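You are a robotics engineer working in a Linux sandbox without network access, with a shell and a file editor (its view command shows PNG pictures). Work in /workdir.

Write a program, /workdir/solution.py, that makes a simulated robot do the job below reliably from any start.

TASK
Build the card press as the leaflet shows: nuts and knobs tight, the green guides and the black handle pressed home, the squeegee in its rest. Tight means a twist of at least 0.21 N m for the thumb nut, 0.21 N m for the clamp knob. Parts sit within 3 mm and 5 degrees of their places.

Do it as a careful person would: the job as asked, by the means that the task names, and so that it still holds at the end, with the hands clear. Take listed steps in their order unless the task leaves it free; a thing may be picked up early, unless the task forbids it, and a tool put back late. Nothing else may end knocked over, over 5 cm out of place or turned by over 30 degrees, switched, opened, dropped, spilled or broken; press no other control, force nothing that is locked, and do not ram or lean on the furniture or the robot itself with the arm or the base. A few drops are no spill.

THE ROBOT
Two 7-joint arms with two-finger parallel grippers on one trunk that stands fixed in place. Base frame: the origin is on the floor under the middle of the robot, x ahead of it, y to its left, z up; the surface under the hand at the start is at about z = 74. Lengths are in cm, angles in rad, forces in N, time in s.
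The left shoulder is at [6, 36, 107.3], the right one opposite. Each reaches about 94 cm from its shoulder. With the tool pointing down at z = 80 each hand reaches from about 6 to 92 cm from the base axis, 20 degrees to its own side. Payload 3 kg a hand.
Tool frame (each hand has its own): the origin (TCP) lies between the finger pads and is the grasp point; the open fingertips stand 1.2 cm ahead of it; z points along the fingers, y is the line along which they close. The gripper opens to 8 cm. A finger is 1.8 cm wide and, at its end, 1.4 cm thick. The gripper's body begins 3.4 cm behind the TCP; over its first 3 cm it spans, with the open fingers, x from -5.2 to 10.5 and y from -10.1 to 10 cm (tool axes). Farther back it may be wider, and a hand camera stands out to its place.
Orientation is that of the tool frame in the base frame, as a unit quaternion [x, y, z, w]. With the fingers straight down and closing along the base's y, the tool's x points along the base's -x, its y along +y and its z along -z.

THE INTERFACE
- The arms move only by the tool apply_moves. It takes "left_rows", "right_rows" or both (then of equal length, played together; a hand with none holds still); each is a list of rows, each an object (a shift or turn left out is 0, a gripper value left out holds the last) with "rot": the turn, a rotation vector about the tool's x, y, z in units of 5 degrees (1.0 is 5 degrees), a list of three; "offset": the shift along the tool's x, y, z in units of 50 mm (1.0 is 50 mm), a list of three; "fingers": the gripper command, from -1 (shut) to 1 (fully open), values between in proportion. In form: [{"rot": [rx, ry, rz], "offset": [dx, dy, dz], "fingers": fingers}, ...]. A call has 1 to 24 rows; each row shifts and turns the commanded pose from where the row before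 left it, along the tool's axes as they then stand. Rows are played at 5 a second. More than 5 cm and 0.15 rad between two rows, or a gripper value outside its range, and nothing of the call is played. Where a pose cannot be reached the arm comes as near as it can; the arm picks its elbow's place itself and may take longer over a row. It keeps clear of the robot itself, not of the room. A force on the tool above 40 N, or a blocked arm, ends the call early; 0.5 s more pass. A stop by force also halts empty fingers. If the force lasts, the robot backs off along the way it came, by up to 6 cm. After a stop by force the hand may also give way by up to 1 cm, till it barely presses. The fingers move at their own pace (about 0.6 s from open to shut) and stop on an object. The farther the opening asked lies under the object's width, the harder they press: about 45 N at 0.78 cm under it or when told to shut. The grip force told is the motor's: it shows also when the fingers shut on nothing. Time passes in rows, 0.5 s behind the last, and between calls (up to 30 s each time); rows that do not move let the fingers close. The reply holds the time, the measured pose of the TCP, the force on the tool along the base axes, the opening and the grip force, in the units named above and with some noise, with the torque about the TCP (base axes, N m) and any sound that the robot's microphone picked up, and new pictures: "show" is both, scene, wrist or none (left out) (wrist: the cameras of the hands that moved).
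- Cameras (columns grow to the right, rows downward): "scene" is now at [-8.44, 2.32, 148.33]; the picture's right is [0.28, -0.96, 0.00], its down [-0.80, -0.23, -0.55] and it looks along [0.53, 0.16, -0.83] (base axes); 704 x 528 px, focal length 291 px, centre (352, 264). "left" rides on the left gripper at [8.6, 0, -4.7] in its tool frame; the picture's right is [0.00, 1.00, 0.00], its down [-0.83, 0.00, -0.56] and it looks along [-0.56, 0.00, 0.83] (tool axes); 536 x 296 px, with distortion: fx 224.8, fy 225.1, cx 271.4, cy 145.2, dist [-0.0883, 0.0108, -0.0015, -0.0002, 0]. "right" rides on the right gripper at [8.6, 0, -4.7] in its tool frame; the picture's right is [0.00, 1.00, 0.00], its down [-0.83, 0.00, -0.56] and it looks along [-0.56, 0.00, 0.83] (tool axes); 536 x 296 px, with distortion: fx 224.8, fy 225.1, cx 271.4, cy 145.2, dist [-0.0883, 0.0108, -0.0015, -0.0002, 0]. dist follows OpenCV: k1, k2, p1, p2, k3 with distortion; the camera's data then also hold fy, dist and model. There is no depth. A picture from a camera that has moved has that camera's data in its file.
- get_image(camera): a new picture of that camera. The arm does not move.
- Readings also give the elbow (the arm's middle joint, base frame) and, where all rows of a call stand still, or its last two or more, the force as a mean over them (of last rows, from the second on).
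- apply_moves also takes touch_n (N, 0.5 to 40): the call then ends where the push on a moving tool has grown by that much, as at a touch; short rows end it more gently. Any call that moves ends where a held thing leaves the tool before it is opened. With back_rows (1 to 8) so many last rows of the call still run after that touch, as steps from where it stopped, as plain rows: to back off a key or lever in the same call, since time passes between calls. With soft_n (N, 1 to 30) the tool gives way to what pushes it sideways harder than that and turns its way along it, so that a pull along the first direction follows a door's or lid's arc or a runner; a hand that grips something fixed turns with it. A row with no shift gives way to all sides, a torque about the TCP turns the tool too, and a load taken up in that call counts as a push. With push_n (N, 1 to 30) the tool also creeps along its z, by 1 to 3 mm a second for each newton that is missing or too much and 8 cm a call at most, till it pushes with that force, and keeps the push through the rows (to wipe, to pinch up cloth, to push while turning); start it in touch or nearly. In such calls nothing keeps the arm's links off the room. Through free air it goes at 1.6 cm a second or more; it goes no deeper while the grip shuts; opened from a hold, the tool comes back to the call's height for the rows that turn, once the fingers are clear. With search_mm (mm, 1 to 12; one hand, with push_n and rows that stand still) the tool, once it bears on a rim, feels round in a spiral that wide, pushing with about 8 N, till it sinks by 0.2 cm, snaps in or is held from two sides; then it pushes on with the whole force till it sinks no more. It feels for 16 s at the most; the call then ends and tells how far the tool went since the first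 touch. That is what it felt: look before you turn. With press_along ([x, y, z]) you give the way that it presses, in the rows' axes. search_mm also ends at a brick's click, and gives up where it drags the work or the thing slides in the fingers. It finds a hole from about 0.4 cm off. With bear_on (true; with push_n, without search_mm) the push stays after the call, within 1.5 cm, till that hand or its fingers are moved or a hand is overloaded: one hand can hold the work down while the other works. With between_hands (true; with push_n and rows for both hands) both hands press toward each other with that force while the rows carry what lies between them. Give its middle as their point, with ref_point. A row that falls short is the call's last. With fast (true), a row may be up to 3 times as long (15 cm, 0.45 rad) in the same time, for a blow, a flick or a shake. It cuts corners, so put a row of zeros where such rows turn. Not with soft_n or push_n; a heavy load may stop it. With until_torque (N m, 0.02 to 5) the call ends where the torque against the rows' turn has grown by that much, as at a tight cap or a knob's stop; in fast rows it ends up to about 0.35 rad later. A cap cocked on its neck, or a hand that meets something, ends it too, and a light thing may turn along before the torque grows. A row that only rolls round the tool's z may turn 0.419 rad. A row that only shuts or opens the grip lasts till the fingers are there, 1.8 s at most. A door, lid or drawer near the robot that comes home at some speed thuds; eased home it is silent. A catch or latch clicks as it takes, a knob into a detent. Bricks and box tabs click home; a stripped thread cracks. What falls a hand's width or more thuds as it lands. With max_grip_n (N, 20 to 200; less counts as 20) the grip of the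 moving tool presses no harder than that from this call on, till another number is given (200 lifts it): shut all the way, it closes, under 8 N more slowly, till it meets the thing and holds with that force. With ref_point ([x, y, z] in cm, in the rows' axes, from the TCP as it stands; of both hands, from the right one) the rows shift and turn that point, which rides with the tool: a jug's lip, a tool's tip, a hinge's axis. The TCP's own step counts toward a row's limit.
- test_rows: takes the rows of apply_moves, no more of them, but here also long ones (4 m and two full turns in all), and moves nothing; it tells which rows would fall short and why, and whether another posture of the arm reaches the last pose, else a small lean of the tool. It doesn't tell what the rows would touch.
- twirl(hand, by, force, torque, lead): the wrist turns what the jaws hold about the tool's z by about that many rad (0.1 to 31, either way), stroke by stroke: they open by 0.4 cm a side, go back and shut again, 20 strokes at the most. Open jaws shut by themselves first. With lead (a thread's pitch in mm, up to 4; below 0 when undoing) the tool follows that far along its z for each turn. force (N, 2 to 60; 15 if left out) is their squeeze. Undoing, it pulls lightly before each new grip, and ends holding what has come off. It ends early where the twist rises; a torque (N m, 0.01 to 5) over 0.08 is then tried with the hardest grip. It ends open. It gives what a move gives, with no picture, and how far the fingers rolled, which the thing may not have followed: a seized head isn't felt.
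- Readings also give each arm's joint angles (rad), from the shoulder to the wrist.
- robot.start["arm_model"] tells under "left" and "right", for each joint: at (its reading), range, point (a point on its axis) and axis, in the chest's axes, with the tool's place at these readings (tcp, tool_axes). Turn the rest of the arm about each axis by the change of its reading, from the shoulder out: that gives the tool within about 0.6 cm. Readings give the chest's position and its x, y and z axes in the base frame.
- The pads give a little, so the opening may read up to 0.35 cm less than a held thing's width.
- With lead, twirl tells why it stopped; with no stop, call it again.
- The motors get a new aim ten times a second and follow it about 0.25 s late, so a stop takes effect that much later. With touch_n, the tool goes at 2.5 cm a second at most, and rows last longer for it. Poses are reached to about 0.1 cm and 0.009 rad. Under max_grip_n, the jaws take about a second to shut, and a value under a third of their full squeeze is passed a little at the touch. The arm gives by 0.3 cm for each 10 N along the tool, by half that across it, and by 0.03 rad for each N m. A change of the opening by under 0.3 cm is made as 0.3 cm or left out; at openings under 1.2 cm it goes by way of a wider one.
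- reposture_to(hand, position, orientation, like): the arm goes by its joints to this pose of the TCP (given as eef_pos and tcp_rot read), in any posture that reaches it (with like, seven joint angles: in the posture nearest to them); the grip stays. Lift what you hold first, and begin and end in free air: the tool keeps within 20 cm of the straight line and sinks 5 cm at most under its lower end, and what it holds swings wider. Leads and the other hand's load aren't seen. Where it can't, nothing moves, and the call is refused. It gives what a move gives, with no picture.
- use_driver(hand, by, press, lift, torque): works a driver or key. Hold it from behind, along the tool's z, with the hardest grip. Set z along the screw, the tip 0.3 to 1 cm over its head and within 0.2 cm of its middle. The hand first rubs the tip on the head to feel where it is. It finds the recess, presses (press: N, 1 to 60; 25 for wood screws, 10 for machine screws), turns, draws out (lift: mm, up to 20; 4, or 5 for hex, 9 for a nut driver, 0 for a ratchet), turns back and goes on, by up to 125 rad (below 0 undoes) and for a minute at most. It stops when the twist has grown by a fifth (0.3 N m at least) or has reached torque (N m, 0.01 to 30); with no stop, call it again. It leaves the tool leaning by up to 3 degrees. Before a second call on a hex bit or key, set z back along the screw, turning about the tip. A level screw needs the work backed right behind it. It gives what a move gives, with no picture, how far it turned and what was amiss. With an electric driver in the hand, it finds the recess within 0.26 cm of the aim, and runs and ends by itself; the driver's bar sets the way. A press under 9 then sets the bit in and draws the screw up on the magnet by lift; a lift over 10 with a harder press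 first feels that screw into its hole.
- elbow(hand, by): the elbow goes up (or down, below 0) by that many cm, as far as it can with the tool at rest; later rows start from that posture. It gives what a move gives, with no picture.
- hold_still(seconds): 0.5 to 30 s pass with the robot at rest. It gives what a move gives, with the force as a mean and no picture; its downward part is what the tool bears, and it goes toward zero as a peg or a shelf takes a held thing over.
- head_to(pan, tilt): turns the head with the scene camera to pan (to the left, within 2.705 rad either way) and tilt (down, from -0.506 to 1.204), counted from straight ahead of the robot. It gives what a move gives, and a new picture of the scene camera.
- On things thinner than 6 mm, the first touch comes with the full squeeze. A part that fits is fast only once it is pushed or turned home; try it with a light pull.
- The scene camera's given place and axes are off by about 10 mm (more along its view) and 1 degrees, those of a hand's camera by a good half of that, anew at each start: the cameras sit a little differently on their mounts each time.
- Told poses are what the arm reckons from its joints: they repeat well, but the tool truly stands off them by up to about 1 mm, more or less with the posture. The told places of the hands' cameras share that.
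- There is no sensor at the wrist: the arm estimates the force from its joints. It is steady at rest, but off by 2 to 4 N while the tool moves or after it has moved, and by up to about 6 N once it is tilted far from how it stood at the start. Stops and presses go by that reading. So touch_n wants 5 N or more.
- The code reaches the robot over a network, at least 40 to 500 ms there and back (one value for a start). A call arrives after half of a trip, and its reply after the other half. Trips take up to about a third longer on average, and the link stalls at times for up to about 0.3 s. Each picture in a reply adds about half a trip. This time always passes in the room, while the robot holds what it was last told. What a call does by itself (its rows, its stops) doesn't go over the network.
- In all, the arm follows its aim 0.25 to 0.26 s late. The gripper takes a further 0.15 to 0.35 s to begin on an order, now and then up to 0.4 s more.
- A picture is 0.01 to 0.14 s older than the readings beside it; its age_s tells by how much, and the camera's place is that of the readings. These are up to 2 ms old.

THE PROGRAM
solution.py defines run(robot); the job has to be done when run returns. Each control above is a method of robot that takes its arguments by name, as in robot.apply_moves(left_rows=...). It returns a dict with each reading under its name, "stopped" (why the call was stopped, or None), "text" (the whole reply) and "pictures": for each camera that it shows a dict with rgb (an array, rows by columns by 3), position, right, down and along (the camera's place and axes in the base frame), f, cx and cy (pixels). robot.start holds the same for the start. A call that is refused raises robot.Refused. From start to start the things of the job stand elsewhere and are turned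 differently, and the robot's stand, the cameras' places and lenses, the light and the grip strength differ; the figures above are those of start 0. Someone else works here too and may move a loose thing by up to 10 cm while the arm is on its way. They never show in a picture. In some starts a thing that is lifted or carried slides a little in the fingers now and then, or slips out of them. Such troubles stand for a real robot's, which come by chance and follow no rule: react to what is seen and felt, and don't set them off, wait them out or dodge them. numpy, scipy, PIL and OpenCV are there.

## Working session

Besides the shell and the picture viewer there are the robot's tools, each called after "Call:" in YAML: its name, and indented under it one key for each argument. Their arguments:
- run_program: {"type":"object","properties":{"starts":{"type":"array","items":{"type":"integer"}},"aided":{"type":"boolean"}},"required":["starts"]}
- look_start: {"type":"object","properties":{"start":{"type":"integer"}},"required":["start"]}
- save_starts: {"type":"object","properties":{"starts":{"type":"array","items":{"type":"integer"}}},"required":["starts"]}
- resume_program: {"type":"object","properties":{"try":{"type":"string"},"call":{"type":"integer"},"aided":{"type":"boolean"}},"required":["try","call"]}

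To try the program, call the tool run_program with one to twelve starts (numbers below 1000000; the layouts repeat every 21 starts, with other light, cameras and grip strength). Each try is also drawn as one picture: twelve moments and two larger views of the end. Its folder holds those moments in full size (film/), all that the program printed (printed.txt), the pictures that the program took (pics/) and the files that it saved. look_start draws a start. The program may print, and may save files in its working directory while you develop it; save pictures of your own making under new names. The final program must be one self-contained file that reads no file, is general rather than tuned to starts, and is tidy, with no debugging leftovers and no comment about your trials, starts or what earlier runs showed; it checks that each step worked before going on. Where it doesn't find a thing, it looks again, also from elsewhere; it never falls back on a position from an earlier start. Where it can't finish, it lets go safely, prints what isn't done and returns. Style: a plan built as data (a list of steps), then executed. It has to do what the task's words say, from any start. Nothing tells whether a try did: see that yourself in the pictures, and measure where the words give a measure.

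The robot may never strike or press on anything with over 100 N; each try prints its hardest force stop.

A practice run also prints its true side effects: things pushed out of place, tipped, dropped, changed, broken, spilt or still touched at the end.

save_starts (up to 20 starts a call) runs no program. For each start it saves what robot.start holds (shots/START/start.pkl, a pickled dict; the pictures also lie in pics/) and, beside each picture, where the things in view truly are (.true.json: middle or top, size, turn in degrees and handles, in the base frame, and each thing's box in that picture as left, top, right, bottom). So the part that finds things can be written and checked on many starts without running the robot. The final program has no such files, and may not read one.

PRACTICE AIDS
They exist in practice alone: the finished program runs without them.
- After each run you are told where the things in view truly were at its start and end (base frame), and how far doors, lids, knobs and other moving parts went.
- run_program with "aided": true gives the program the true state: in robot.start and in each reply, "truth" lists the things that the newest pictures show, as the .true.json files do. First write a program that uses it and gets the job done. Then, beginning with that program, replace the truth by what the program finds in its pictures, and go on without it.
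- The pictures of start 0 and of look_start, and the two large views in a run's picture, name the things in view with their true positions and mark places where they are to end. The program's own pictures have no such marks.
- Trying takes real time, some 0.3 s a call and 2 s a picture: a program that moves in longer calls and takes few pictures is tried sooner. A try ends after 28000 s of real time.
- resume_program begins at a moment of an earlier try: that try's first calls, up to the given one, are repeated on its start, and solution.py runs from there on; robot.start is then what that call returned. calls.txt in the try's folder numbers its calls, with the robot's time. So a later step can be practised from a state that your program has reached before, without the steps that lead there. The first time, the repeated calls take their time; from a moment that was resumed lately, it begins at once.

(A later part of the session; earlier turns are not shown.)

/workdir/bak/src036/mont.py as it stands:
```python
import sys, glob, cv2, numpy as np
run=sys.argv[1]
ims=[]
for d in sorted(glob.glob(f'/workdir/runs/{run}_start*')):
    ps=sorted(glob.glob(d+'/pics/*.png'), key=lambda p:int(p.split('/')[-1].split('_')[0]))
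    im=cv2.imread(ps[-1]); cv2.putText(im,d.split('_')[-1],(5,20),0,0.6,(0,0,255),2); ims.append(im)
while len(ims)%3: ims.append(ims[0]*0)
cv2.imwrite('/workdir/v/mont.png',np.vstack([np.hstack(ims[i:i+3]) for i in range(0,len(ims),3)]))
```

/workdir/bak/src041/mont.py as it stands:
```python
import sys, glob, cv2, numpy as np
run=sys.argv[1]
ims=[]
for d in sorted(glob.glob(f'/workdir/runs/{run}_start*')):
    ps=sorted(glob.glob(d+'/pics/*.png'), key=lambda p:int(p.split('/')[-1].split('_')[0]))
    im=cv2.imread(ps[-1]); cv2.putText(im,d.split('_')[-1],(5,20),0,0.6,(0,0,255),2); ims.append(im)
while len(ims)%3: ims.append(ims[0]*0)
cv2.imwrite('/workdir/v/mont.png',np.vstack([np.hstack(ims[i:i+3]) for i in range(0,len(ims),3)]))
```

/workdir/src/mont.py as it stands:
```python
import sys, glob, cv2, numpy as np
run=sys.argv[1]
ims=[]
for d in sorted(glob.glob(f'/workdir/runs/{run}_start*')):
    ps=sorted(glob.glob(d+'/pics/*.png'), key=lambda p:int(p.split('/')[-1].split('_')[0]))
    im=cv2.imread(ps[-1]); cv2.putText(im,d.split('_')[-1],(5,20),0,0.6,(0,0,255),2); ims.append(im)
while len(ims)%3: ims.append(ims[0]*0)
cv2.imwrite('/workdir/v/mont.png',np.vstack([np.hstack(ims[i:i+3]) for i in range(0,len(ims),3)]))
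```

Call:
run_program:
  starts: [462,463,464,465,466,467,468,469,470,471]

```text
start 462: the program ran to its end; ended at 1959 s after 602 calls; force stops 1, the hardest at 42 N; side effects: none; picture: runs/041_start462/film.png
truly, at the start (base frame, cm): bearing block middle [66.0, 12.5, 75.4], turned 0.0 degrees; bearing cover middle [51.4, -21.8, 75.0], turned 18.0 degrees; bearing block middle [51.5, -3.0, 75.9], turned -90.0 degrees; bearing cover middle [57.7, -19.7, 75.3], turned -13.0 degrees; hinge beam middle [41.5, 52.0, 77.1], turned -90.0 degrees; small screen middle [59.8, 60.8, 76.3], turned 119.0 degrees; clamp bar middle [61.0, -6.0, 75.3], turned -90.0 degrees; card squeegee middle [35.0, 52.0, 77.8], turned -90.0 degrees; thumb nut middle [50.8, 3.7, 75.6], turned 5.0 degrees; thumb nut middle [32.8, -0.1, 75.6], turned -38.0 degrees; clamp knob middle [37.5, -18.4, 75.8], turned 109.0 degrees; clamp knob middle [48.6, -8.7, 75.8], turned -62.0 degrees; screen guide middle [30.5, 23.3, 75.1], turned -154.0 degrees; screen guide middle [31.2, -22.6, 75.1], turned -159.0 degrees; screen guide middle [66.6, -5.5, 75.1], turned 129.0 degrees; screen guide middle [29.8, -14.5, 75.3], turned -176.0 degrees
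truly, at the end (base frame, cm): bearing block middle [58.9, 33.4, 77.9], turned 90.0 degrees; bearing cover middle [59.0, 33.4, 79.3], turned 90.0 degrees; bearing block middle [59.0, 12.5, 77.9], turned 90.0 degrees; bearing cover middle [59.0, 12.5, 79.3], turned 90.0 degrees; hinge beam middle [56.6, 22.9, 79.1], turned -90.0 degrees; small screen middle [47.7, 22.9, 78.7], turned -90.0 degrees; clamp bar middle [56.3, 23.0, 79.3], turned -90.0 degrees; card squeegee middle [35.5, 23.0, 79.8], turned 90.0 degrees; thumb nut middle [61.1, 12.5, 80.5], turned 72.0 degrees; thumb nut middle [61.1, 33.5, 80.5], turned 36.0 degrees; clamp knob middle [56.4, 28.4, 80.7], turned 139.0 degrees; clamp knob middle [56.4, 17.4, 80.7], turned 53.0 degrees; screen guide middle [38.8, 28.5, 77.4], turned -74.0 degrees; screen guide middle [38.8, 17.5, 77.4], turned -12.0 degrees; screen guide middle [43.0, 13.2, 77.4], turned -68.0 degrees; screen guide middle [43.0, 32.8, 77.4], turned -160.0 degrees
In place: block
In place: block
In place: beam
In place: cover
In place: cover
In place: nut
In place: nut
In place: guide
In place: guide
In place: guide
In place: guide
In place: screen
In place: bar
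In place: knob
In place: knob
In place: handle
In place: squeegee
The card press is built.

start 463: the program ran to its end; ended at 1975 s after 687 calls; force stops 0; side effects: none; picture: runs/041_start463/film.png
truly, at the start (base frame, cm): bearing block middle [51.5, -7.0, 75.9], turned -90.0 degrees; bearing cover middle [61.2, -13.1, 75.3], turned 100.0 degrees; bearing block middle [51.5, -13.0, 75.9], turned -90.0 degrees; bearing cover middle [45.8, -37.1, 74.4], turned 41.0 degrees; hinge beam middle [41.5, 42.0, 77.1], turned -90.0 degrees; small screen middle [56.0, 38.6, 76.3], turned -74.0 degrees; clamp bar middle [63.0, -26.6, 75.3], turned 44.0 degrees; card squeegee middle [33.6, 48.7, 77.6], turned 83.0 degrees; thumb nut middle [61.2, -7.4, 75.6], turned 76.0 degrees; thumb nut middle [43.3, -7.1, 75.6], turned -93.0 degrees; clamp knob middle [31.1, -19.4, 75.1], turned -127.0 degrees; clamp knob middle [49.1, -34.9, 74.9], turned -159.0 degrees; screen guide middle [32.9, -8.5, 76.2], turned 16.0 degrees; screen guide middle [41.4, -17.8, 76.0], turned 73.0 degrees; screen guide middle [34.3, -27.1, 76.0], turned 154.0 degrees; screen guide middle [33.2, -31.7, 75.1], turned 172.0 degrees
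truly, at the end (base frame, cm): bearing block middle [58.9, 2.5, 77.9], turned 90.0 degrees; bearing cover middle [58.8, 2.4, 79.3], turned -90.0 degrees; bearing block middle [58.8, 23.5, 77.9], turned -90.0 degrees; bearing cover middle [58.9, 23.5, 79.3], turned 90.0 degrees; hinge beam middle [56.4, 12.9, 79.1], turned -90.0 degrees; small screen middle [47.4, 13.0, 78.7], turned -90.0 degrees; clamp bar middle [56.3, 12.9, 79.3], turned 89.0 degrees; card squeegee middle [35.3, 13.1, 79.8], turned -90.0 degrees; thumb nut middle [60.9, 2.5, 80.5], turned -71.0 degrees; thumb nut middle [60.9, 23.5, 80.5], turned -43.0 degrees; clamp knob middle [56.2, 7.4, 80.7], turned -92.0 degrees; clamp knob middle [56.3, 18.4, 80.7], turned -90.0 degrees; screen guide middle [42.8, 22.8, 77.4], turned -149.0 degrees; screen guide middle [38.6, 18.5, 77.4], turned 22.0 degrees; screen guide middle [42.8, 3.2, 77.4], turned -60.0 degrees; screen guide middle [38.6, 7.5, 77.4], turned -47.0 degrees
In place: block
In place: block
In place: beam
In place: cover
In place: cover
In place: nut
In place: nut
In place: guide
In place: guide
In place: guide
In place: guide
In place: screen
In place: bar
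Setback: the knob has shifted in the fingers
In place: knob
In place: knob
In place: handle
In place: squeegee
The card press is built.

start 464: the program ran to its end; ended at 1883 s after 607 calls; force stops 0; side effects: none; picture: runs/041_start464/film.png
truly, at the start (base frame, cm): bearing block middle [43.7, -6.8, 75.9], turned -168.0 degrees; bearing cover middle [56.0, -35.8, 74.4], turned -84.0 degrees; bearing block middle [39.9, -16.9, 75.9], turned 171.0 degrees; bearing cover middle [46.5, -25.0, 75.3], turned -90.0 degrees; hinge beam middle [36.5, 42.0, 77.1], turned -90.0 degrees; small screen middle [57.8, 48.6, 76.3], turned -176.0 degrees; clamp bar middle [56.0, -16.0, 75.3], turned -90.0 degrees; card squeegee middle [30.0, 42.0, 77.8], turned -90.0 degrees; thumb nut middle [34.8, -5.7, 75.6], turned 46.0 degrees; thumb nut middle [49.1, -7.5, 75.6], turned 178.0 degrees; clamp knob middle [65.2, -19.3, 74.9], turned -114.0 degrees; clamp knob middle [61.6, -11.8, 74.9], turned 126.0 degrees; screen guide middle [35.2, -11.4, 76.0], turned -2.0 degrees; screen guide middle [32.1, -36.5, 75.1], turned -63.0 degrees; screen guide middle [33.2, -31.2, 75.1], turned -120.0 degrees; screen guide middle [38.5, -31.7, 75.1], turned 152.0 degrees
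truly, at the end (base frame, cm): bearing block middle [53.9, 2.5, 77.9], turned -90.0 degrees; bearing cover middle [54.0, 23.5, 79.3], turned 90.0 degrees; bearing block middle [53.9, 23.6, 77.9], turned 90.0 degrees; bearing cover middle [53.9, 2.5, 79.3], turned -90.0 degrees; hinge beam middle [51.5, 13.0, 79.1], turned -90.0 degrees; small screen middle [42.5, 13.1, 78.7], turned -90.0 degrees; clamp bar middle [51.3, 13.0, 79.3], turned -90.0 degrees; card squeegee middle [30.4, 13.0, 79.8], turned 90.0 degrees; thumb nut middle [56.0, 23.5, 80.5], turned -138.0 degrees; thumb nut middle [56.0, 2.5, 80.5], turned -175.0 degrees; clamp knob middle [51.3, 18.5, 80.7], turned 134.0 degrees; clamp knob middle [51.3, 7.5, 80.7], turned -139.0 degrees; screen guide middle [33.7, 18.5, 77.4], turned 46.0 degrees; screen guide middle [37.9, 22.8, 77.4], turned -142.0 degrees; screen guide middle [37.9, 3.2, 77.4], turned -93.0 degrees; screen guide middle [33.7, 7.5, 77.4], turned -27.0 degrees
In place: block
In place: block
In place: beam
In place: cover
In place: cover
In place: nut
In place: nut
In place: guide
In place: guide
In place: guide
In place: guide
In place: screen
In place: bar
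In place: knob
In place: knob
In place: handle
In place: squeegee
The card press is built.

start 465: the program ran to its end; ended at 1794 s after 579 calls; force stops 0; side effects: none; picture: runs/041_start465/film.png
truly, at the start (base frame, cm): bearing block middle [48.6, -7.2, 75.9], turned 168.0 degrees; bearing cover middle [51.5, -19.0, 75.3], turned -90.0 degrees; bearing block middle [55.2, -13.3, 75.9], turned 111.0 degrees; bearing cover middle [46.4, -36.6, 74.4], turned 178.0 degrees; hinge beam middle [41.5, 42.0, 77.1], turned -90.0 degrees; small screen middle [57.8, 46.2, 76.3], turned -97.0 degrees; clamp bar middle [65.1, -36.3, 74.4], turned 159.0 degrees; card squeegee middle [35.0, 42.0, 77.8], turned -90.0 degrees; thumb nut middle [31.0, -5.7, 75.1], turned -15.0 degrees; thumb nut middle [42.9, -5.4, 75.6], turned -17.0 degrees; clamp knob middle [59.9, -23.5, 75.8], turned -177.0 degrees; clamp knob middle [69.7, -17.7, 74.9], turned -15.0 degrees; screen guide middle [55.8, -4.7, 76.0], turned -115.0 degrees; screen guide middle [67.6, -12.5, 75.1], turned 29.0 degrees; screen guide middle [37.1, -29.0, 76.0], turned 127.0 degrees; screen guide middle [71.9, -31.2, 75.1], turned 27.0 degrees
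truly, at the end (base frame, cm): bearing block middle [59.0, 23.5, 77.9], turned -90.0 degrees; bearing cover middle [58.9, 2.5, 79.3], turned 90.0 degrees; bearing block middle [59.0, 2.5, 77.9], turned 90.0 degrees; bearing cover middle [58.9, 23.6, 79.3], turned -90.0 degrees; hinge beam middle [56.6, 12.9, 79.1], turned -90.0 degrees; small screen middle [47.5, 12.9, 78.7], turned -90.0 degrees; clamp bar middle [56.4, 12.9, 79.3], turned 90.0 degrees; card squeegee middle [35.4, 13.1, 79.8], turned 90.0 degrees; thumb nut middle [61.0, 23.5, 80.5], turned 144.0 degrees; thumb nut middle [61.0, 2.5, 80.5], turned -171.0 degrees; clamp knob middle [56.4, 18.4, 80.7], turned -91.0 degrees; clamp knob middle [56.4, 7.4, 80.7], turned -87.0 degrees; screen guide middle [38.7, 18.5, 77.4], turned -151.0 degrees; screen guide middle [42.9, 3.2, 77.4], turned -68.0 degrees; screen guide middle [38.7, 7.5, 77.4], turned -167.0 degrees; screen guide middle [42.9, 22.8, 77.4], turned -30.0 degrees
In place: block
In place: block
In place: beam
In place: cover
In place: cover
In place: nut
In place: nut
In place: guide
In place: guide
In place: guide
In place: guide
In place: screen
In place: bar
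In place: knob
In place: knob
In place: handle
In place: squeegee
The card press is built.

start 466: the program ran to its end; ended at 1771 s after 578 calls; force stops 0; side effects: none; picture: runs/041_start466/film.png
truly, at the start (base frame, cm): bearing block middle [61.5, 3.0, 75.9], turned -90.0 degrees; bearing cover middle [70.9, -18.7, 75.3], turned 176.0 degrees; bearing block middle [63.5, -3.4, 75.9], turned 164.0 degrees; bearing cover middle [55.2, -25.5, 74.4], turned -72.0 degrees; hinge beam middle [52.1, 57.2, 77.1], turned 93.0 degrees; small screen middle [71.2, 56.7, 76.3], turned -171.0 degrees; clamp bar middle [76.8, -4.2, 75.2], turned 170.0 degrees; card squeegee middle [45.0, 52.0, 77.8], turned -90.0 degrees; thumb nut middle [53.0, 5.0, 75.6], turned -90.0 degrees; thumb nut middle [56.9, -1.0, 75.6], turned -92.0 degrees; clamp knob middle [54.6, -10.4, 75.8], turned 48.0 degrees; clamp knob middle [65.4, -19.2, 75.8], turned 157.0 degrees; screen guide middle [39.8, 24.7, 75.1], turned -138.0 degrees; screen guide middle [42.9, -2.2, 76.2], turned 1.0 degrees; screen guide middle [61.8, -10.9, 76.0], turned 115.0 degrees; screen guide middle [77.9, -18.5, 75.1], turned 10.0 degrees
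truly, at the end (base frame, cm): bearing block middle [68.8, 12.4, 77.9], turned -90.0 degrees; bearing cover middle [68.9, 33.4, 79.3], turned 89.0 degrees; bearing block middle [68.9, 33.4, 77.9], turned -90.0 degrees; bearing cover middle [68.8, 12.4, 79.3], turned -90.0 degrees; hinge beam middle [66.4, 22.9, 79.1], turned -90.0 degrees; small screen middle [57.5, 23.0, 78.7], turned -90.0 degrees; clamp bar middle [66.2, 22.8, 79.3], turned -90.0 degrees; card squeegee middle [45.4, 23.0, 79.8], turned -90.0 degrees; thumb nut middle [71.0, 33.4, 80.5], turned -28.0 degrees; thumb nut middle [70.9, 12.4, 80.5], turned -42.0 degrees; clamp knob middle [66.3, 17.4, 80.7], turned -115.0 degrees; clamp knob middle [66.2, 28.4, 80.7], turned 53.0 degrees; screen guide middle [52.8, 13.2, 77.4], turned 23.0 degrees; screen guide middle [52.9, 32.8, 77.4], turned -164.0 degrees; screen guide middle [48.7, 28.5, 77.4], turned 32.0 degrees; screen guide middle [48.6, 17.5, 77.4], turned 151.0 degrees
In place: block
In place: block
In place: beam
In place: cover
In place: cover
In place: nut
In place: nut
In place: guide
In place: guide
In place: guide
In place: guide
In place: screen
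In place: bar
In place: knob
In place: knob
In place: handle
In place: squeegee
The card press is built.

start 467: the program ran to its end; ended at 2068 s after 668 calls; force stops 0; side effects: none; picture: runs/041_start467/film.png
truly, at the start (base frame, cm): bearing block middle [53.0, 4.1, 75.9], turned -4.0 degrees; bearing cover middle [51.0, -4.2, 75.3], turned 143.0 degrees; bearing block middle [55.0, -21.6, 75.6], turned 15.0 degrees; bearing cover middle [39.8, -12.2, 75.3], turned -179.0 degrees; hinge beam middle [41.5, 52.0, 77.1], turned -90.0 degrees; small screen middle [58.9, 61.0, 76.3], turned 56.0 degrees; clamp bar middle [71.7, -6.5, 74.9], turned -143.0 degrees; card squeegee middle [33.0, 51.5, 77.6], turned 95.0 degrees; thumb nut middle [30.5, 1.0, 75.3], turned -97.0 degrees; thumb nut middle [43.0, -0.5, 75.6], turned -90.0 degrees; clamp knob middle [48.0, -18.1, 75.8], turned 3.0 degrees; clamp knob middle [36.9, -21.0, 75.3], turned -119.0 degrees; screen guide middle [29.9, 13.2, 75.1], turned -123.0 degrees; screen guide middle [33.3, -14.4, 76.0], turned -169.0 degrees; screen guide middle [30.3, -16.3, 75.1], turned 138.0 degrees; screen guide middle [42.8, -23.0, 75.1], turned 134.0 degrees
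truly, at the end (base frame, cm): bearing block middle [58.9, 33.5, 77.9], turned 90.0 degrees; bearing cover middle [59.0, 12.5, 79.3], turned 90.0 degrees; bearing block middle [58.9, 12.5, 77.9], turned 90.0 degrees; bearing cover middle [58.9, 33.5, 79.3], turned -89.0 degrees; hinge beam middle [56.5, 22.9, 79.1], turned -90.0 degrees; small screen middle [47.6, 23.0, 78.7], turned -91.0 degrees; clamp bar middle [56.3, 22.9, 79.3], turned -90.0 degrees; card squeegee middle [35.4, 23.1, 79.8], turned -90.0 degrees; thumb nut middle [61.0, 33.5, 80.5], turned -172.0 degrees; thumb nut middle [61.0, 12.5, 80.5], turned -55.0 degrees; clamp knob middle [56.3, 17.4, 80.7], turned -90.0 degrees; clamp knob middle [56.4, 28.4, 80.7], turned -114.0 degrees; screen guide middle [42.9, 32.8, 77.4], turned -129.0 degrees; screen guide middle [42.9, 13.2, 77.4], turned 155.0 degrees; screen guide middle [38.7, 17.5, 77.4], turned -174.0 degrees; screen guide middle [38.7, 28.5, 77.4], turned -179.0 degrees
In place: block
In place: block
In place: beam
In place: cover
In place: cover
Setback: the nut is not in the fingers
In place: nut
In place: nut
In place: guide
In place: guide
In place: guide
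In place: guide
In place: screen
In place: bar
In place: knob
In place: knob
In place: handle
In place: squeegee
The card press is built.

start 468: the program ran to its end; ended at 1824 s after 598 calls; force stops 1, the hardest at 45 N; side effects: none; picture: runs/041_start468/film.png
truly, at the start (base frame, cm): bearing block middle [53.3, 1.7, 75.9], turned 87.0 degrees; bearing cover middle [47.7, -16.6, 75.3], turned -16.0 degrees; bearing block middle [41.0, -27.3, 75.0], turned -80.0 degrees; bearing cover middle [28.5, -26.1, 75.1], turned -28.0 degrees; hinge beam middle [36.5, 47.0, 77.1], turned -90.0 degrees; small screen middle [51.0, 47.0, 76.3], turned -90.0 degrees; clamp bar middle [60.4, -11.9, 75.3], turned -143.0 degrees; card squeegee middle [30.0, 47.0, 77.8], turned -90.0 degrees; thumb nut middle [26.1, -5.0, 74.9], turned 111.0 degrees; thumb nut middle [42.6, -6.1, 75.6], turned -101.0 degrees; clamp knob middle [37.0, -14.5, 75.8], turned 53.0 degrees; clamp knob middle [47.6, -26.8, 75.3], turned -5.0 degrees; screen guide middle [25.1, 2.6, 75.3], turned 130.0 degrees; screen guide middle [28.1, -14.9, 76.0], turned 167.0 degrees; screen guide middle [48.6, -9.8, 76.0], turned 16.0 degrees; screen guide middle [31.0, -19.7, 76.8], turned -90.0 degrees
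truly, at the end (base frame, cm): bearing block middle [54.0, 7.5, 77.9], turned 90.0 degrees; bearing cover middle [53.9, 7.6, 79.3], turned -90.0 degrees; bearing block middle [53.9, 28.5, 77.9], turned -90.0 degrees; bearing cover middle [54.0, 28.6, 79.3], turned -90.0 degrees; hinge beam middle [51.5, 18.1, 79.1], turned -90.0 degrees; small screen middle [42.5, 18.1, 78.7], turned -90.0 degrees; clamp bar middle [51.3, 18.0, 79.3], turned -90.0 degrees; card squeegee middle [30.5, 18.0, 79.8], turned 90.0 degrees; thumb nut middle [56.0, 28.6, 80.5], turned 131.0 degrees; thumb nut middle [56.1, 7.6, 80.5], turned 35.0 degrees; clamp knob middle [51.3, 12.6, 80.7], turned -127.0 degrees; clamp knob middle [51.3, 23.6, 80.7], turned 35.0 degrees; screen guide middle [33.7, 23.5, 77.4], turned -124.0 degrees; screen guide middle [38.0, 8.2, 77.4], turned -107.0 degrees; screen guide middle [33.8, 12.5, 77.4], turned -14.0 degrees; screen guide middle [37.9, 27.8, 77.4], turned 109.0 degrees
In place: block
In place: block
In place: beam
In place: cover
In place: cover
In place: nut
In place: nut
In place: guide
In place: guide
In place: guide
In place: guide
In place: screen
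In place: bar
In place: knob
In place: knob
In place: handle
In place: squeegee
The card press is built.

start 469: the program ran to its end; ended at 1864 s after 622 calls; force stops 0; side effects: none; picture: runs/041_start469/film.png
truly, at the start (base frame, cm): bearing block middle [49.8, 6.1, 75.9], turned 80.0 degrees; bearing cover middle [41.9, -27.9, 74.4], turned 14.0 degrees; bearing block middle [69.1, -3.5, 75.0], turned 60.0 degrees; bearing cover middle [60.4, -20.4, 75.2], turned -53.0 degrees; hinge beam middle [41.5, 52.0, 77.1], turned -90.0 degrees; small screen middle [58.4, 56.4, 76.3], turned 163.0 degrees; clamp bar middle [61.0, -6.0, 75.3], turned -90.0 degrees; card squeegee middle [35.0, 52.0, 77.8], turned -90.0 degrees; thumb nut middle [60.7, 5.8, 75.6], turned -110.0 degrees; thumb nut middle [43.0, -0.5, 75.6], turned -90.0 degrees; clamp knob middle [51.6, -4.4, 75.8], turned -45.0 degrees; clamp knob middle [67.8, -17.3, 74.9], turned -139.0 degrees; screen guide middle [32.8, 3.3, 76.0], turned -79.0 degrees; screen guide middle [51.5, -23.7, 75.1], turned 155.0 degrees; screen guide middle [39.1, -4.7, 76.2], turned -54.0 degrees; screen guide middle [29.9, -5.2, 75.1], turned -93.0 degrees
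truly, at the end (base frame, cm): bearing block middle [58.9, 12.4, 77.9], turned 90.0 degrees; bearing cover middle [58.9, 12.5, 79.3], turned 90.0 degrees; bearing block middle [58.8, 33.5, 77.9], turned -90.0 degrees; bearing cover middle [59.0, 33.4, 79.3], turned -90.0 degrees; hinge beam middle [56.5, 22.8, 79.1], turned -90.0 degrees; small screen middle [47.5, 22.8, 78.7], turned -91.0 degrees; clamp bar middle [56.3, 22.8, 79.3], turned -91.0 degrees; card squeegee middle [35.4, 23.0, 79.8], turned 90.0 degrees; thumb nut middle [61.0, 12.4, 80.5], turned -57.0 degrees; thumb nut middle [61.0, 33.4, 80.5], turned 121.0 degrees; clamp knob middle [56.3, 17.3, 80.7], turned 116.0 degrees; clamp knob middle [56.3, 28.3, 80.7], turned -119.0 degrees; screen guide middle [42.9, 13.1, 77.4], turned -124.0 degrees; screen guide middle [38.7, 28.4, 77.4], turned 29.0 degrees; screen guide middle [42.9, 32.7, 77.4], turned -128.0 degrees; screen guide middle [38.7, 17.4, 77.4], turned -130.0 degrees
In place: block
In place: block
In place: beam
In place: cover
In place: cover
In place: nut
In place: nut
In place: guide
In place: guide
Setback: the guide is not where it was
In place: guide
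In place: guide
In place: screen
In place: bar
In place: knob
In place: knob
In place: handle
In place: squeegee
The card press is built.

start 470: the program ran to its end; ended at 2179 s after 716 calls; force stops 0; side effects: none; picture: runs/041_start470/film.png
truly, at the start (base frame, cm): bearing block middle [71.5, 3.0, 75.9], turned -90.0 degrees; bearing cover middle [51.9, -14.9, 75.3], turned -143.0 degrees; bearing block middle [90.8, -10.1, 75.0], turned 71.0 degrees; bearing cover middle [64.2, -18.0, 75.3], turned 109.0 degrees; hinge beam middle [64.5, 52.8, 77.1], turned 81.0 degrees; small screen middle [82.6, 58.1, 76.3], turned -38.0 degrees; clamp bar middle [81.0, -6.0, 75.3], turned -90.0 degrees; card squeegee middle [52.1, 49.5, 77.6], turned 84.0 degrees; thumb nut middle [76.0, -1.8, 75.6], turned 178.0 degrees; thumb nut middle [63.0, -0.5, 75.6], turned -90.0 degrees; clamp knob middle [74.6, -26.5, 74.9], turned -56.0 degrees; clamp knob middle [68.9, -25.0, 74.9], turned -147.0 degrees; screen guide middle [62.5, 4.7, 76.0], turned -84.0 degrees; screen guide middle [69.5, -4.3, 76.0], turned 120.0 degrees; screen guide middle [60.7, -11.9, 76.0], turned -155.0 degrees; screen guide middle [55.3, -24.7, 75.1], turned -138.0 degrees
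truly, at the end (base frame, cm): bearing block middle [78.9, 12.4, 77.9], turned -90.0 degrees; bearing cover middle [79.0, 33.3, 79.3], turned -90.0 degrees; bearing block middle [78.9, 33.3, 77.9], turned -90.0 degrees; bearing cover middle [78.9, 12.3, 79.3], turned 90.0 degrees; hinge beam middle [76.5, 22.8, 79.1], turned -90.0 degrees; small screen middle [67.5, 22.9, 78.7], turned -90.0 degrees; clamp bar middle [76.3, 22.7, 79.3], turned -91.0 degrees; card squeegee middle [55.4, 23.0, 79.8], turned -90.0 degrees; thumb nut middle [81.1, 33.3, 80.5], turned -6.0 degrees; thumb nut middle [81.0, 12.3, 80.5], turned 25.0 degrees; clamp knob middle [76.3, 17.3, 80.7], turned 79.0 degrees; clamp knob middle [76.4, 28.3, 80.7], turned 161.0 degrees; screen guide middle [63.0, 32.7, 77.4], turned -141.0 degrees; screen guide middle [58.7, 28.4, 77.4], turned -159.0 degrees; screen guide middle [58.7, 17.4, 77.4], turned 160.0 degrees; screen guide middle [62.9, 13.1, 77.4], turned 92.0 degrees
In place: block
In place: block
In place: beam
Setback: the cover is not where it was
In place: cover
In place: cover
In place: nut
In place: nut
In place: guide
In place: guide
In place: guide
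In place: guide
In place: screen
In place: bar
In place: knob
In place: knob
In place: handle
In place: squeegee
The card press is built.

start 471: the program ran to its end; ended at 2060 s after 666 calls; force stops 0; side effects: none; picture: runs/041_start471/film.png
truly, at the start (base frame, cm): bearing block middle [46.8, 5.6, 75.9], turned -60.0 degrees; bearing cover middle [63.5, -15.5, 74.4], turned 142.0 degrees; bearing block middle [52.3, -26.0, 75.0], turned -21.0 degrees; bearing cover middle [65.6, -4.9, 74.4], turned 164.0 degrees; hinge beam middle [36.5, 52.0, 77.1], turned -90.0 degrees; small screen middle [56.1, 58.0, 76.3], turned -21.0 degrees; clamp bar middle [56.0, -6.0, 75.3], turned -90.0 degrees; card squeegee middle [30.0, 52.0, 77.8], turned -90.0 degrees; thumb nut middle [38.0, 5.0, 75.6], turned -90.0 degrees; thumb nut middle [36.3, -0.2, 75.6], turned -53.0 degrees; clamp knob middle [39.0, -11.8, 75.8], turned -61.0 degrees; clamp knob middle [47.9, -16.5, 75.8], turned -30.0 degrees; screen guide middle [62.1, 5.1, 75.3], turned 4.0 degrees; screen guide middle [25.5, -14.6, 75.3], turned -124.0 degrees; screen guide middle [31.7, -25.3, 75.1], turned -109.0 degrees; screen guide middle [25.3, -0.6, 75.1], turned 92.0 degrees
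truly, at the end (base frame, cm): bearing block middle [53.8, 12.5, 77.9], turned 90.0 degrees; bearing cover middle [53.9, 33.4, 79.3], turned -90.0 degrees; bearing block middle [53.9, 33.4, 77.9], turned -90.0 degrees; bearing cover middle [53.9, 12.5, 79.3], turned 90.0 degrees; hinge beam middle [51.5, 23.0, 79.1], turned -91.0 degrees; small screen middle [42.5, 23.0, 78.7], turned -91.0 degrees; clamp bar middle [51.3, 23.1, 79.3], turned -90.0 degrees; card squeegee middle [30.3, 23.0, 79.8], turned 90.0 degrees; thumb nut middle [56.0, 12.5, 80.5], turned -81.0 degrees; thumb nut middle [56.0, 33.5, 80.5], turned -70.0 degrees; clamp knob middle [51.3, 28.5, 80.7], turned -11.0 degrees; clamp knob middle [51.2, 17.5, 80.7], turned 16.0 degrees; screen guide middle [37.9, 32.8, 77.4], turned 143.0 degrees; screen guide middle [33.7, 28.5, 77.4], turned -145.0 degrees; screen guide middle [37.9, 13.2, 77.4], turned -40.0 degrees; screen guide middle [33.7, 17.5, 77.4], turned -177.0 degrees
In place: block
In place: block
In place: beam
In place: cover
In place: cover
Setback: the nut is not in the fingers
In place: nut
In place: nut
In place: guide
In place: guide
In place: guide
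In place: guide
In place: screen
In place: bar
In place: knob
In place: knob
In place: handle
In place: squeegee
The card press is built.
```

```bash
cd /workdir; cat src/endoff.py; cat > /tmp/e041.txt <<'E'
462 b 58.9,33.4 59.0,12.5 c 59.0,33.4 59.0,12.5 beam 56.6,22.9 scr 47.7,22.9 bar 56.3,23.0 sq 35.5,23.0 n 61.1,12.5 61.1,33.5 k 56.4,28.4 56.4,17.4 g 38.8,28.5 38.8,17.5 43.0,13.2 43.0,32.8
463 b 58.9,2.5 58.8,23.5 c 58.8,2.4 58.9,23.5 beam 56.4,12.9 scr 47.4,13.0 bar 56.3,12.9 sq 35.3,13.1 n 60.9,2.5 60.9,23.5 k 56.2,7.4 56.3,18.4 g 42.8,22.8 38.6,18.5 42.8,3.2 38.6,7.5
464 b 53.9,2.5 53.9,23.6 c 54.0,23.5 53.9,2.5 beam 51.5,13.0 scr 42.5,13.1 bar 51.3,13.0 sq 30.4,13.0 n 56.0,23.5 56.0,2.5 k 51.3,18.5 51.3,7.5 g 33.7,18.5 37.9,22.8 37.9,3.2 33.7,7.5
465 b 59.0,23.5 59.0,2.5 c 58.9,2.5 58.9,23.6 beam 56.6,12.9 scr 47.5,12.9 bar 56.4,12.9 sq 35.4,13.1 n 61.0,23.5 61.0,2.5 k 56.4,18.4 56.4,7.4 g 38.7,18.5 42.9,3.2 38.7,7.5 42.9,22.8
466 b 68.8,12.4 68.9,33.4 c 68.9,33.4 68.8,12.4 beam 66.4,22.9 scr 57.5,23.0 bar 66.2,22.8 sq 45.4,23.0 n 71.0,33.4 70.9,12.4 k 66.3,17.4 66.2,28.4 g 52.8,13.2 52.9,32.8 48.7,28.5 48.6,17.5
467 b 58.9,33.5 58.9,12.5 c 59.0,12.5 58.9,33.5 beam 56.5,22.9 scr 47.6,23.0 bar 56.3,22.9 sq 35.4,23.1 n 61.0,33.5 61.0,12.5 k 56.3,17.4 56.4,28.4 g 42.9,32.8 42.9,13.2 38.7,17.5 38.7,28.5
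468 b 54.0,7.5 53.9,28.5 c 53.9,7.6 54.0,28.6 beam 51.5,18.1 scr 42.5,18.1 bar 51.3,18.0 sq 30.5,18.0 n 56.0,28.6 56.1,7.6 k 51.3,12.6 51.3,23.6 g 33.7,23.5 38.0,8.2 33.8,12.5 37.9,27.8
469 b 58.9,12.4 58.8,33.5 c 58.9,12.5 59.0,33.4 beam 56.5,22.8 scr 47.5,22.8 bar 56.3,22.8 sq 35.4,23.0 n 61.0,12.4 61.0,33.4 k 56.3,17.3 56.3,28.3 g 42.9,13.1 38.7,28.4 42.9,32.7 38.7,17.4
470 b 78.9,12.4 78.9,33.3 c 79.0,33.3 78.9,12.3 beam 76.5,22.8 scr 67.5,22.9 bar 76.3,22.7 sq 55.4,23.0 n 81.1,33.3 81.0,12.3 k 76.3,17.3 76.4,28.3 g 63.0,32.7 58.7,28.4 58.7,17.4 62.9,13.1
471 b 53.8,12.5 53.9,33.4 c 53.9,33.4 53.9,12.5 beam 51.5,23.0 scr 42.5,23.0 bar 51.3,23.1 sq 30.3,23.0 n 56.0,12.5 56.0,33.5 k 51.3,28.5 51.2,17.5 g 37.9,32.8 33.7,28.5 37.9,13.2 33.7,17.5
E
python3 src/endoff.py /tmp/e041.txt; python3 src/mont.py 041
```

```text
# offsets of the reported true end places in the base's frame (base from guides + nuts)
import sys, numpy as np
N=dict(b=[(10.5,10.5),(10.5,-10.5)],c=[(10.5,10.5),(10.5,-10.5)],beam=[(8.1,0)],scr=[(-0.9,0)],bar=[(7.9,0)],sq=[(-13,0)],n=[(12.6,10.5),(12.6,-10.5)],k=[(7.9,5.5),(7.9,-5.5)],g=[(-5.5,9.8),(-9.7,5.5),(-9.7,-5.5),(-5.5,-9.8)],h=[(-7.9,0)])
for line in open(sys.argv[1]):
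    w=line.split(); s=w[0]; P=[]
    for t in w[1:]:
        if t in N: name=t
        else: P.append((name,np.array(t.split(','),float)))
    o=[p for n,p in P if n=='scr'][0]+[0.9,0]
    M=[(n,np.array(min(N[n],key=lambda q:np.linalg.norm(o+q-p))),p) for n,p in P]
    a=np.array([q for n,q,p in M if n in 'gn']); b=np.array([p for n,q,p in M if n in 'gn'])
    ac,bc=a-a.mean(0),b-b.mean(0); th=np.arctan2((ac[:,0]*bc[:,1]-ac[:,1]*bc[:,0]).sum(),(ac*bc).sum())
    R=np.array([[np.cos(th),-np.sin(th)],[np.sin(th),np.cos(th)]]); t=b.mean(0)-R@a.mean(0)
    D={}
    for n,q,p in M: D[n]=max(D.get(n,0),10*np.linalg.norm(R.T@(p-t)-q))
    print(s,'base',t.round(2),'%.1f deg'%np.degrees(th),' '.join('%s %.1f'%kv for kv in D.items()),'| worst %.1f mm'%max(D.values()))
462 base [48.5 23. ] 0.0 deg b 1.4 c 1.0 beam 1.0 scr 1.4 bar 1.0 sq 0.0 n 0.0 k 1.0 g 0.0 | worst 1.4 mm
463 base [48.3 13. ] 0.0 deg b 1.0 c 1.0 beam 1.0 scr 0.0 bar 1.4 sq 1.0 n 0.0 k 1.4 g 0.0 | worst 1.4 mm
464 base [43.4 13. ] 0.0 deg b 1.0 c 1.0 beam 0.0 scr 1.0 bar 0.0 sq 0.0 n 0.0 k 0.0 g 0.0 | worst 1.0 mm
465 base [48.4 13. ] 0.0 deg b 1.0 c 1.0 beam 1.4 scr 1.0 bar 1.4 sq 1.0 n 0.0 k 1.4 g 0.0 | worst 1.4 mm
466 base [58.35 22.96] -0.3 deg b 0.1 c 0.1 beam 0.5 scr 0.6 bar 1.3 sq 0.6 n 0.0 k 0.8 g 0.3 | worst 1.3 mm
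467 base [48.4 23. ] 0.0 deg b 0.0 c 1.0 beam 1.0 scr 1.0 bar 1.0 sq 1.0 n 0.0 k 1.4 g 0.0 | worst 1.4 mm
468 base [43.45 18.04] 0.3 deg b 0.9 c 1.0 beam 0.5 scr 0.8 bar 0.9 sq 0.6 n 0.0 k 0.8 g 0.3 | worst 1.0 mm
469 base [48.4 22.9] -0.0 deg b 1.4 c 1.0 beam 1.0 scr 1.0 bar 1.0 sq 1.0 n 0.0 k 1.0 g 0.0 | worst 1.4 mm
470 base [68.43 22.86] -0.3 deg b 0.9 c 0.2 beam 0.4 scr 0.5 bar 1.3 sq 0.8 n 0.2 k 0.5 g 0.6 | worst 1.3 mm
471 base [43.4 23. ] 0.0 deg b 1.0 c 1.0 beam 0.0 scr 0.0 bar 1.0 sq 1.0 n 0.0 k 1.0 g 0.0 | worst 1.0 mm
```

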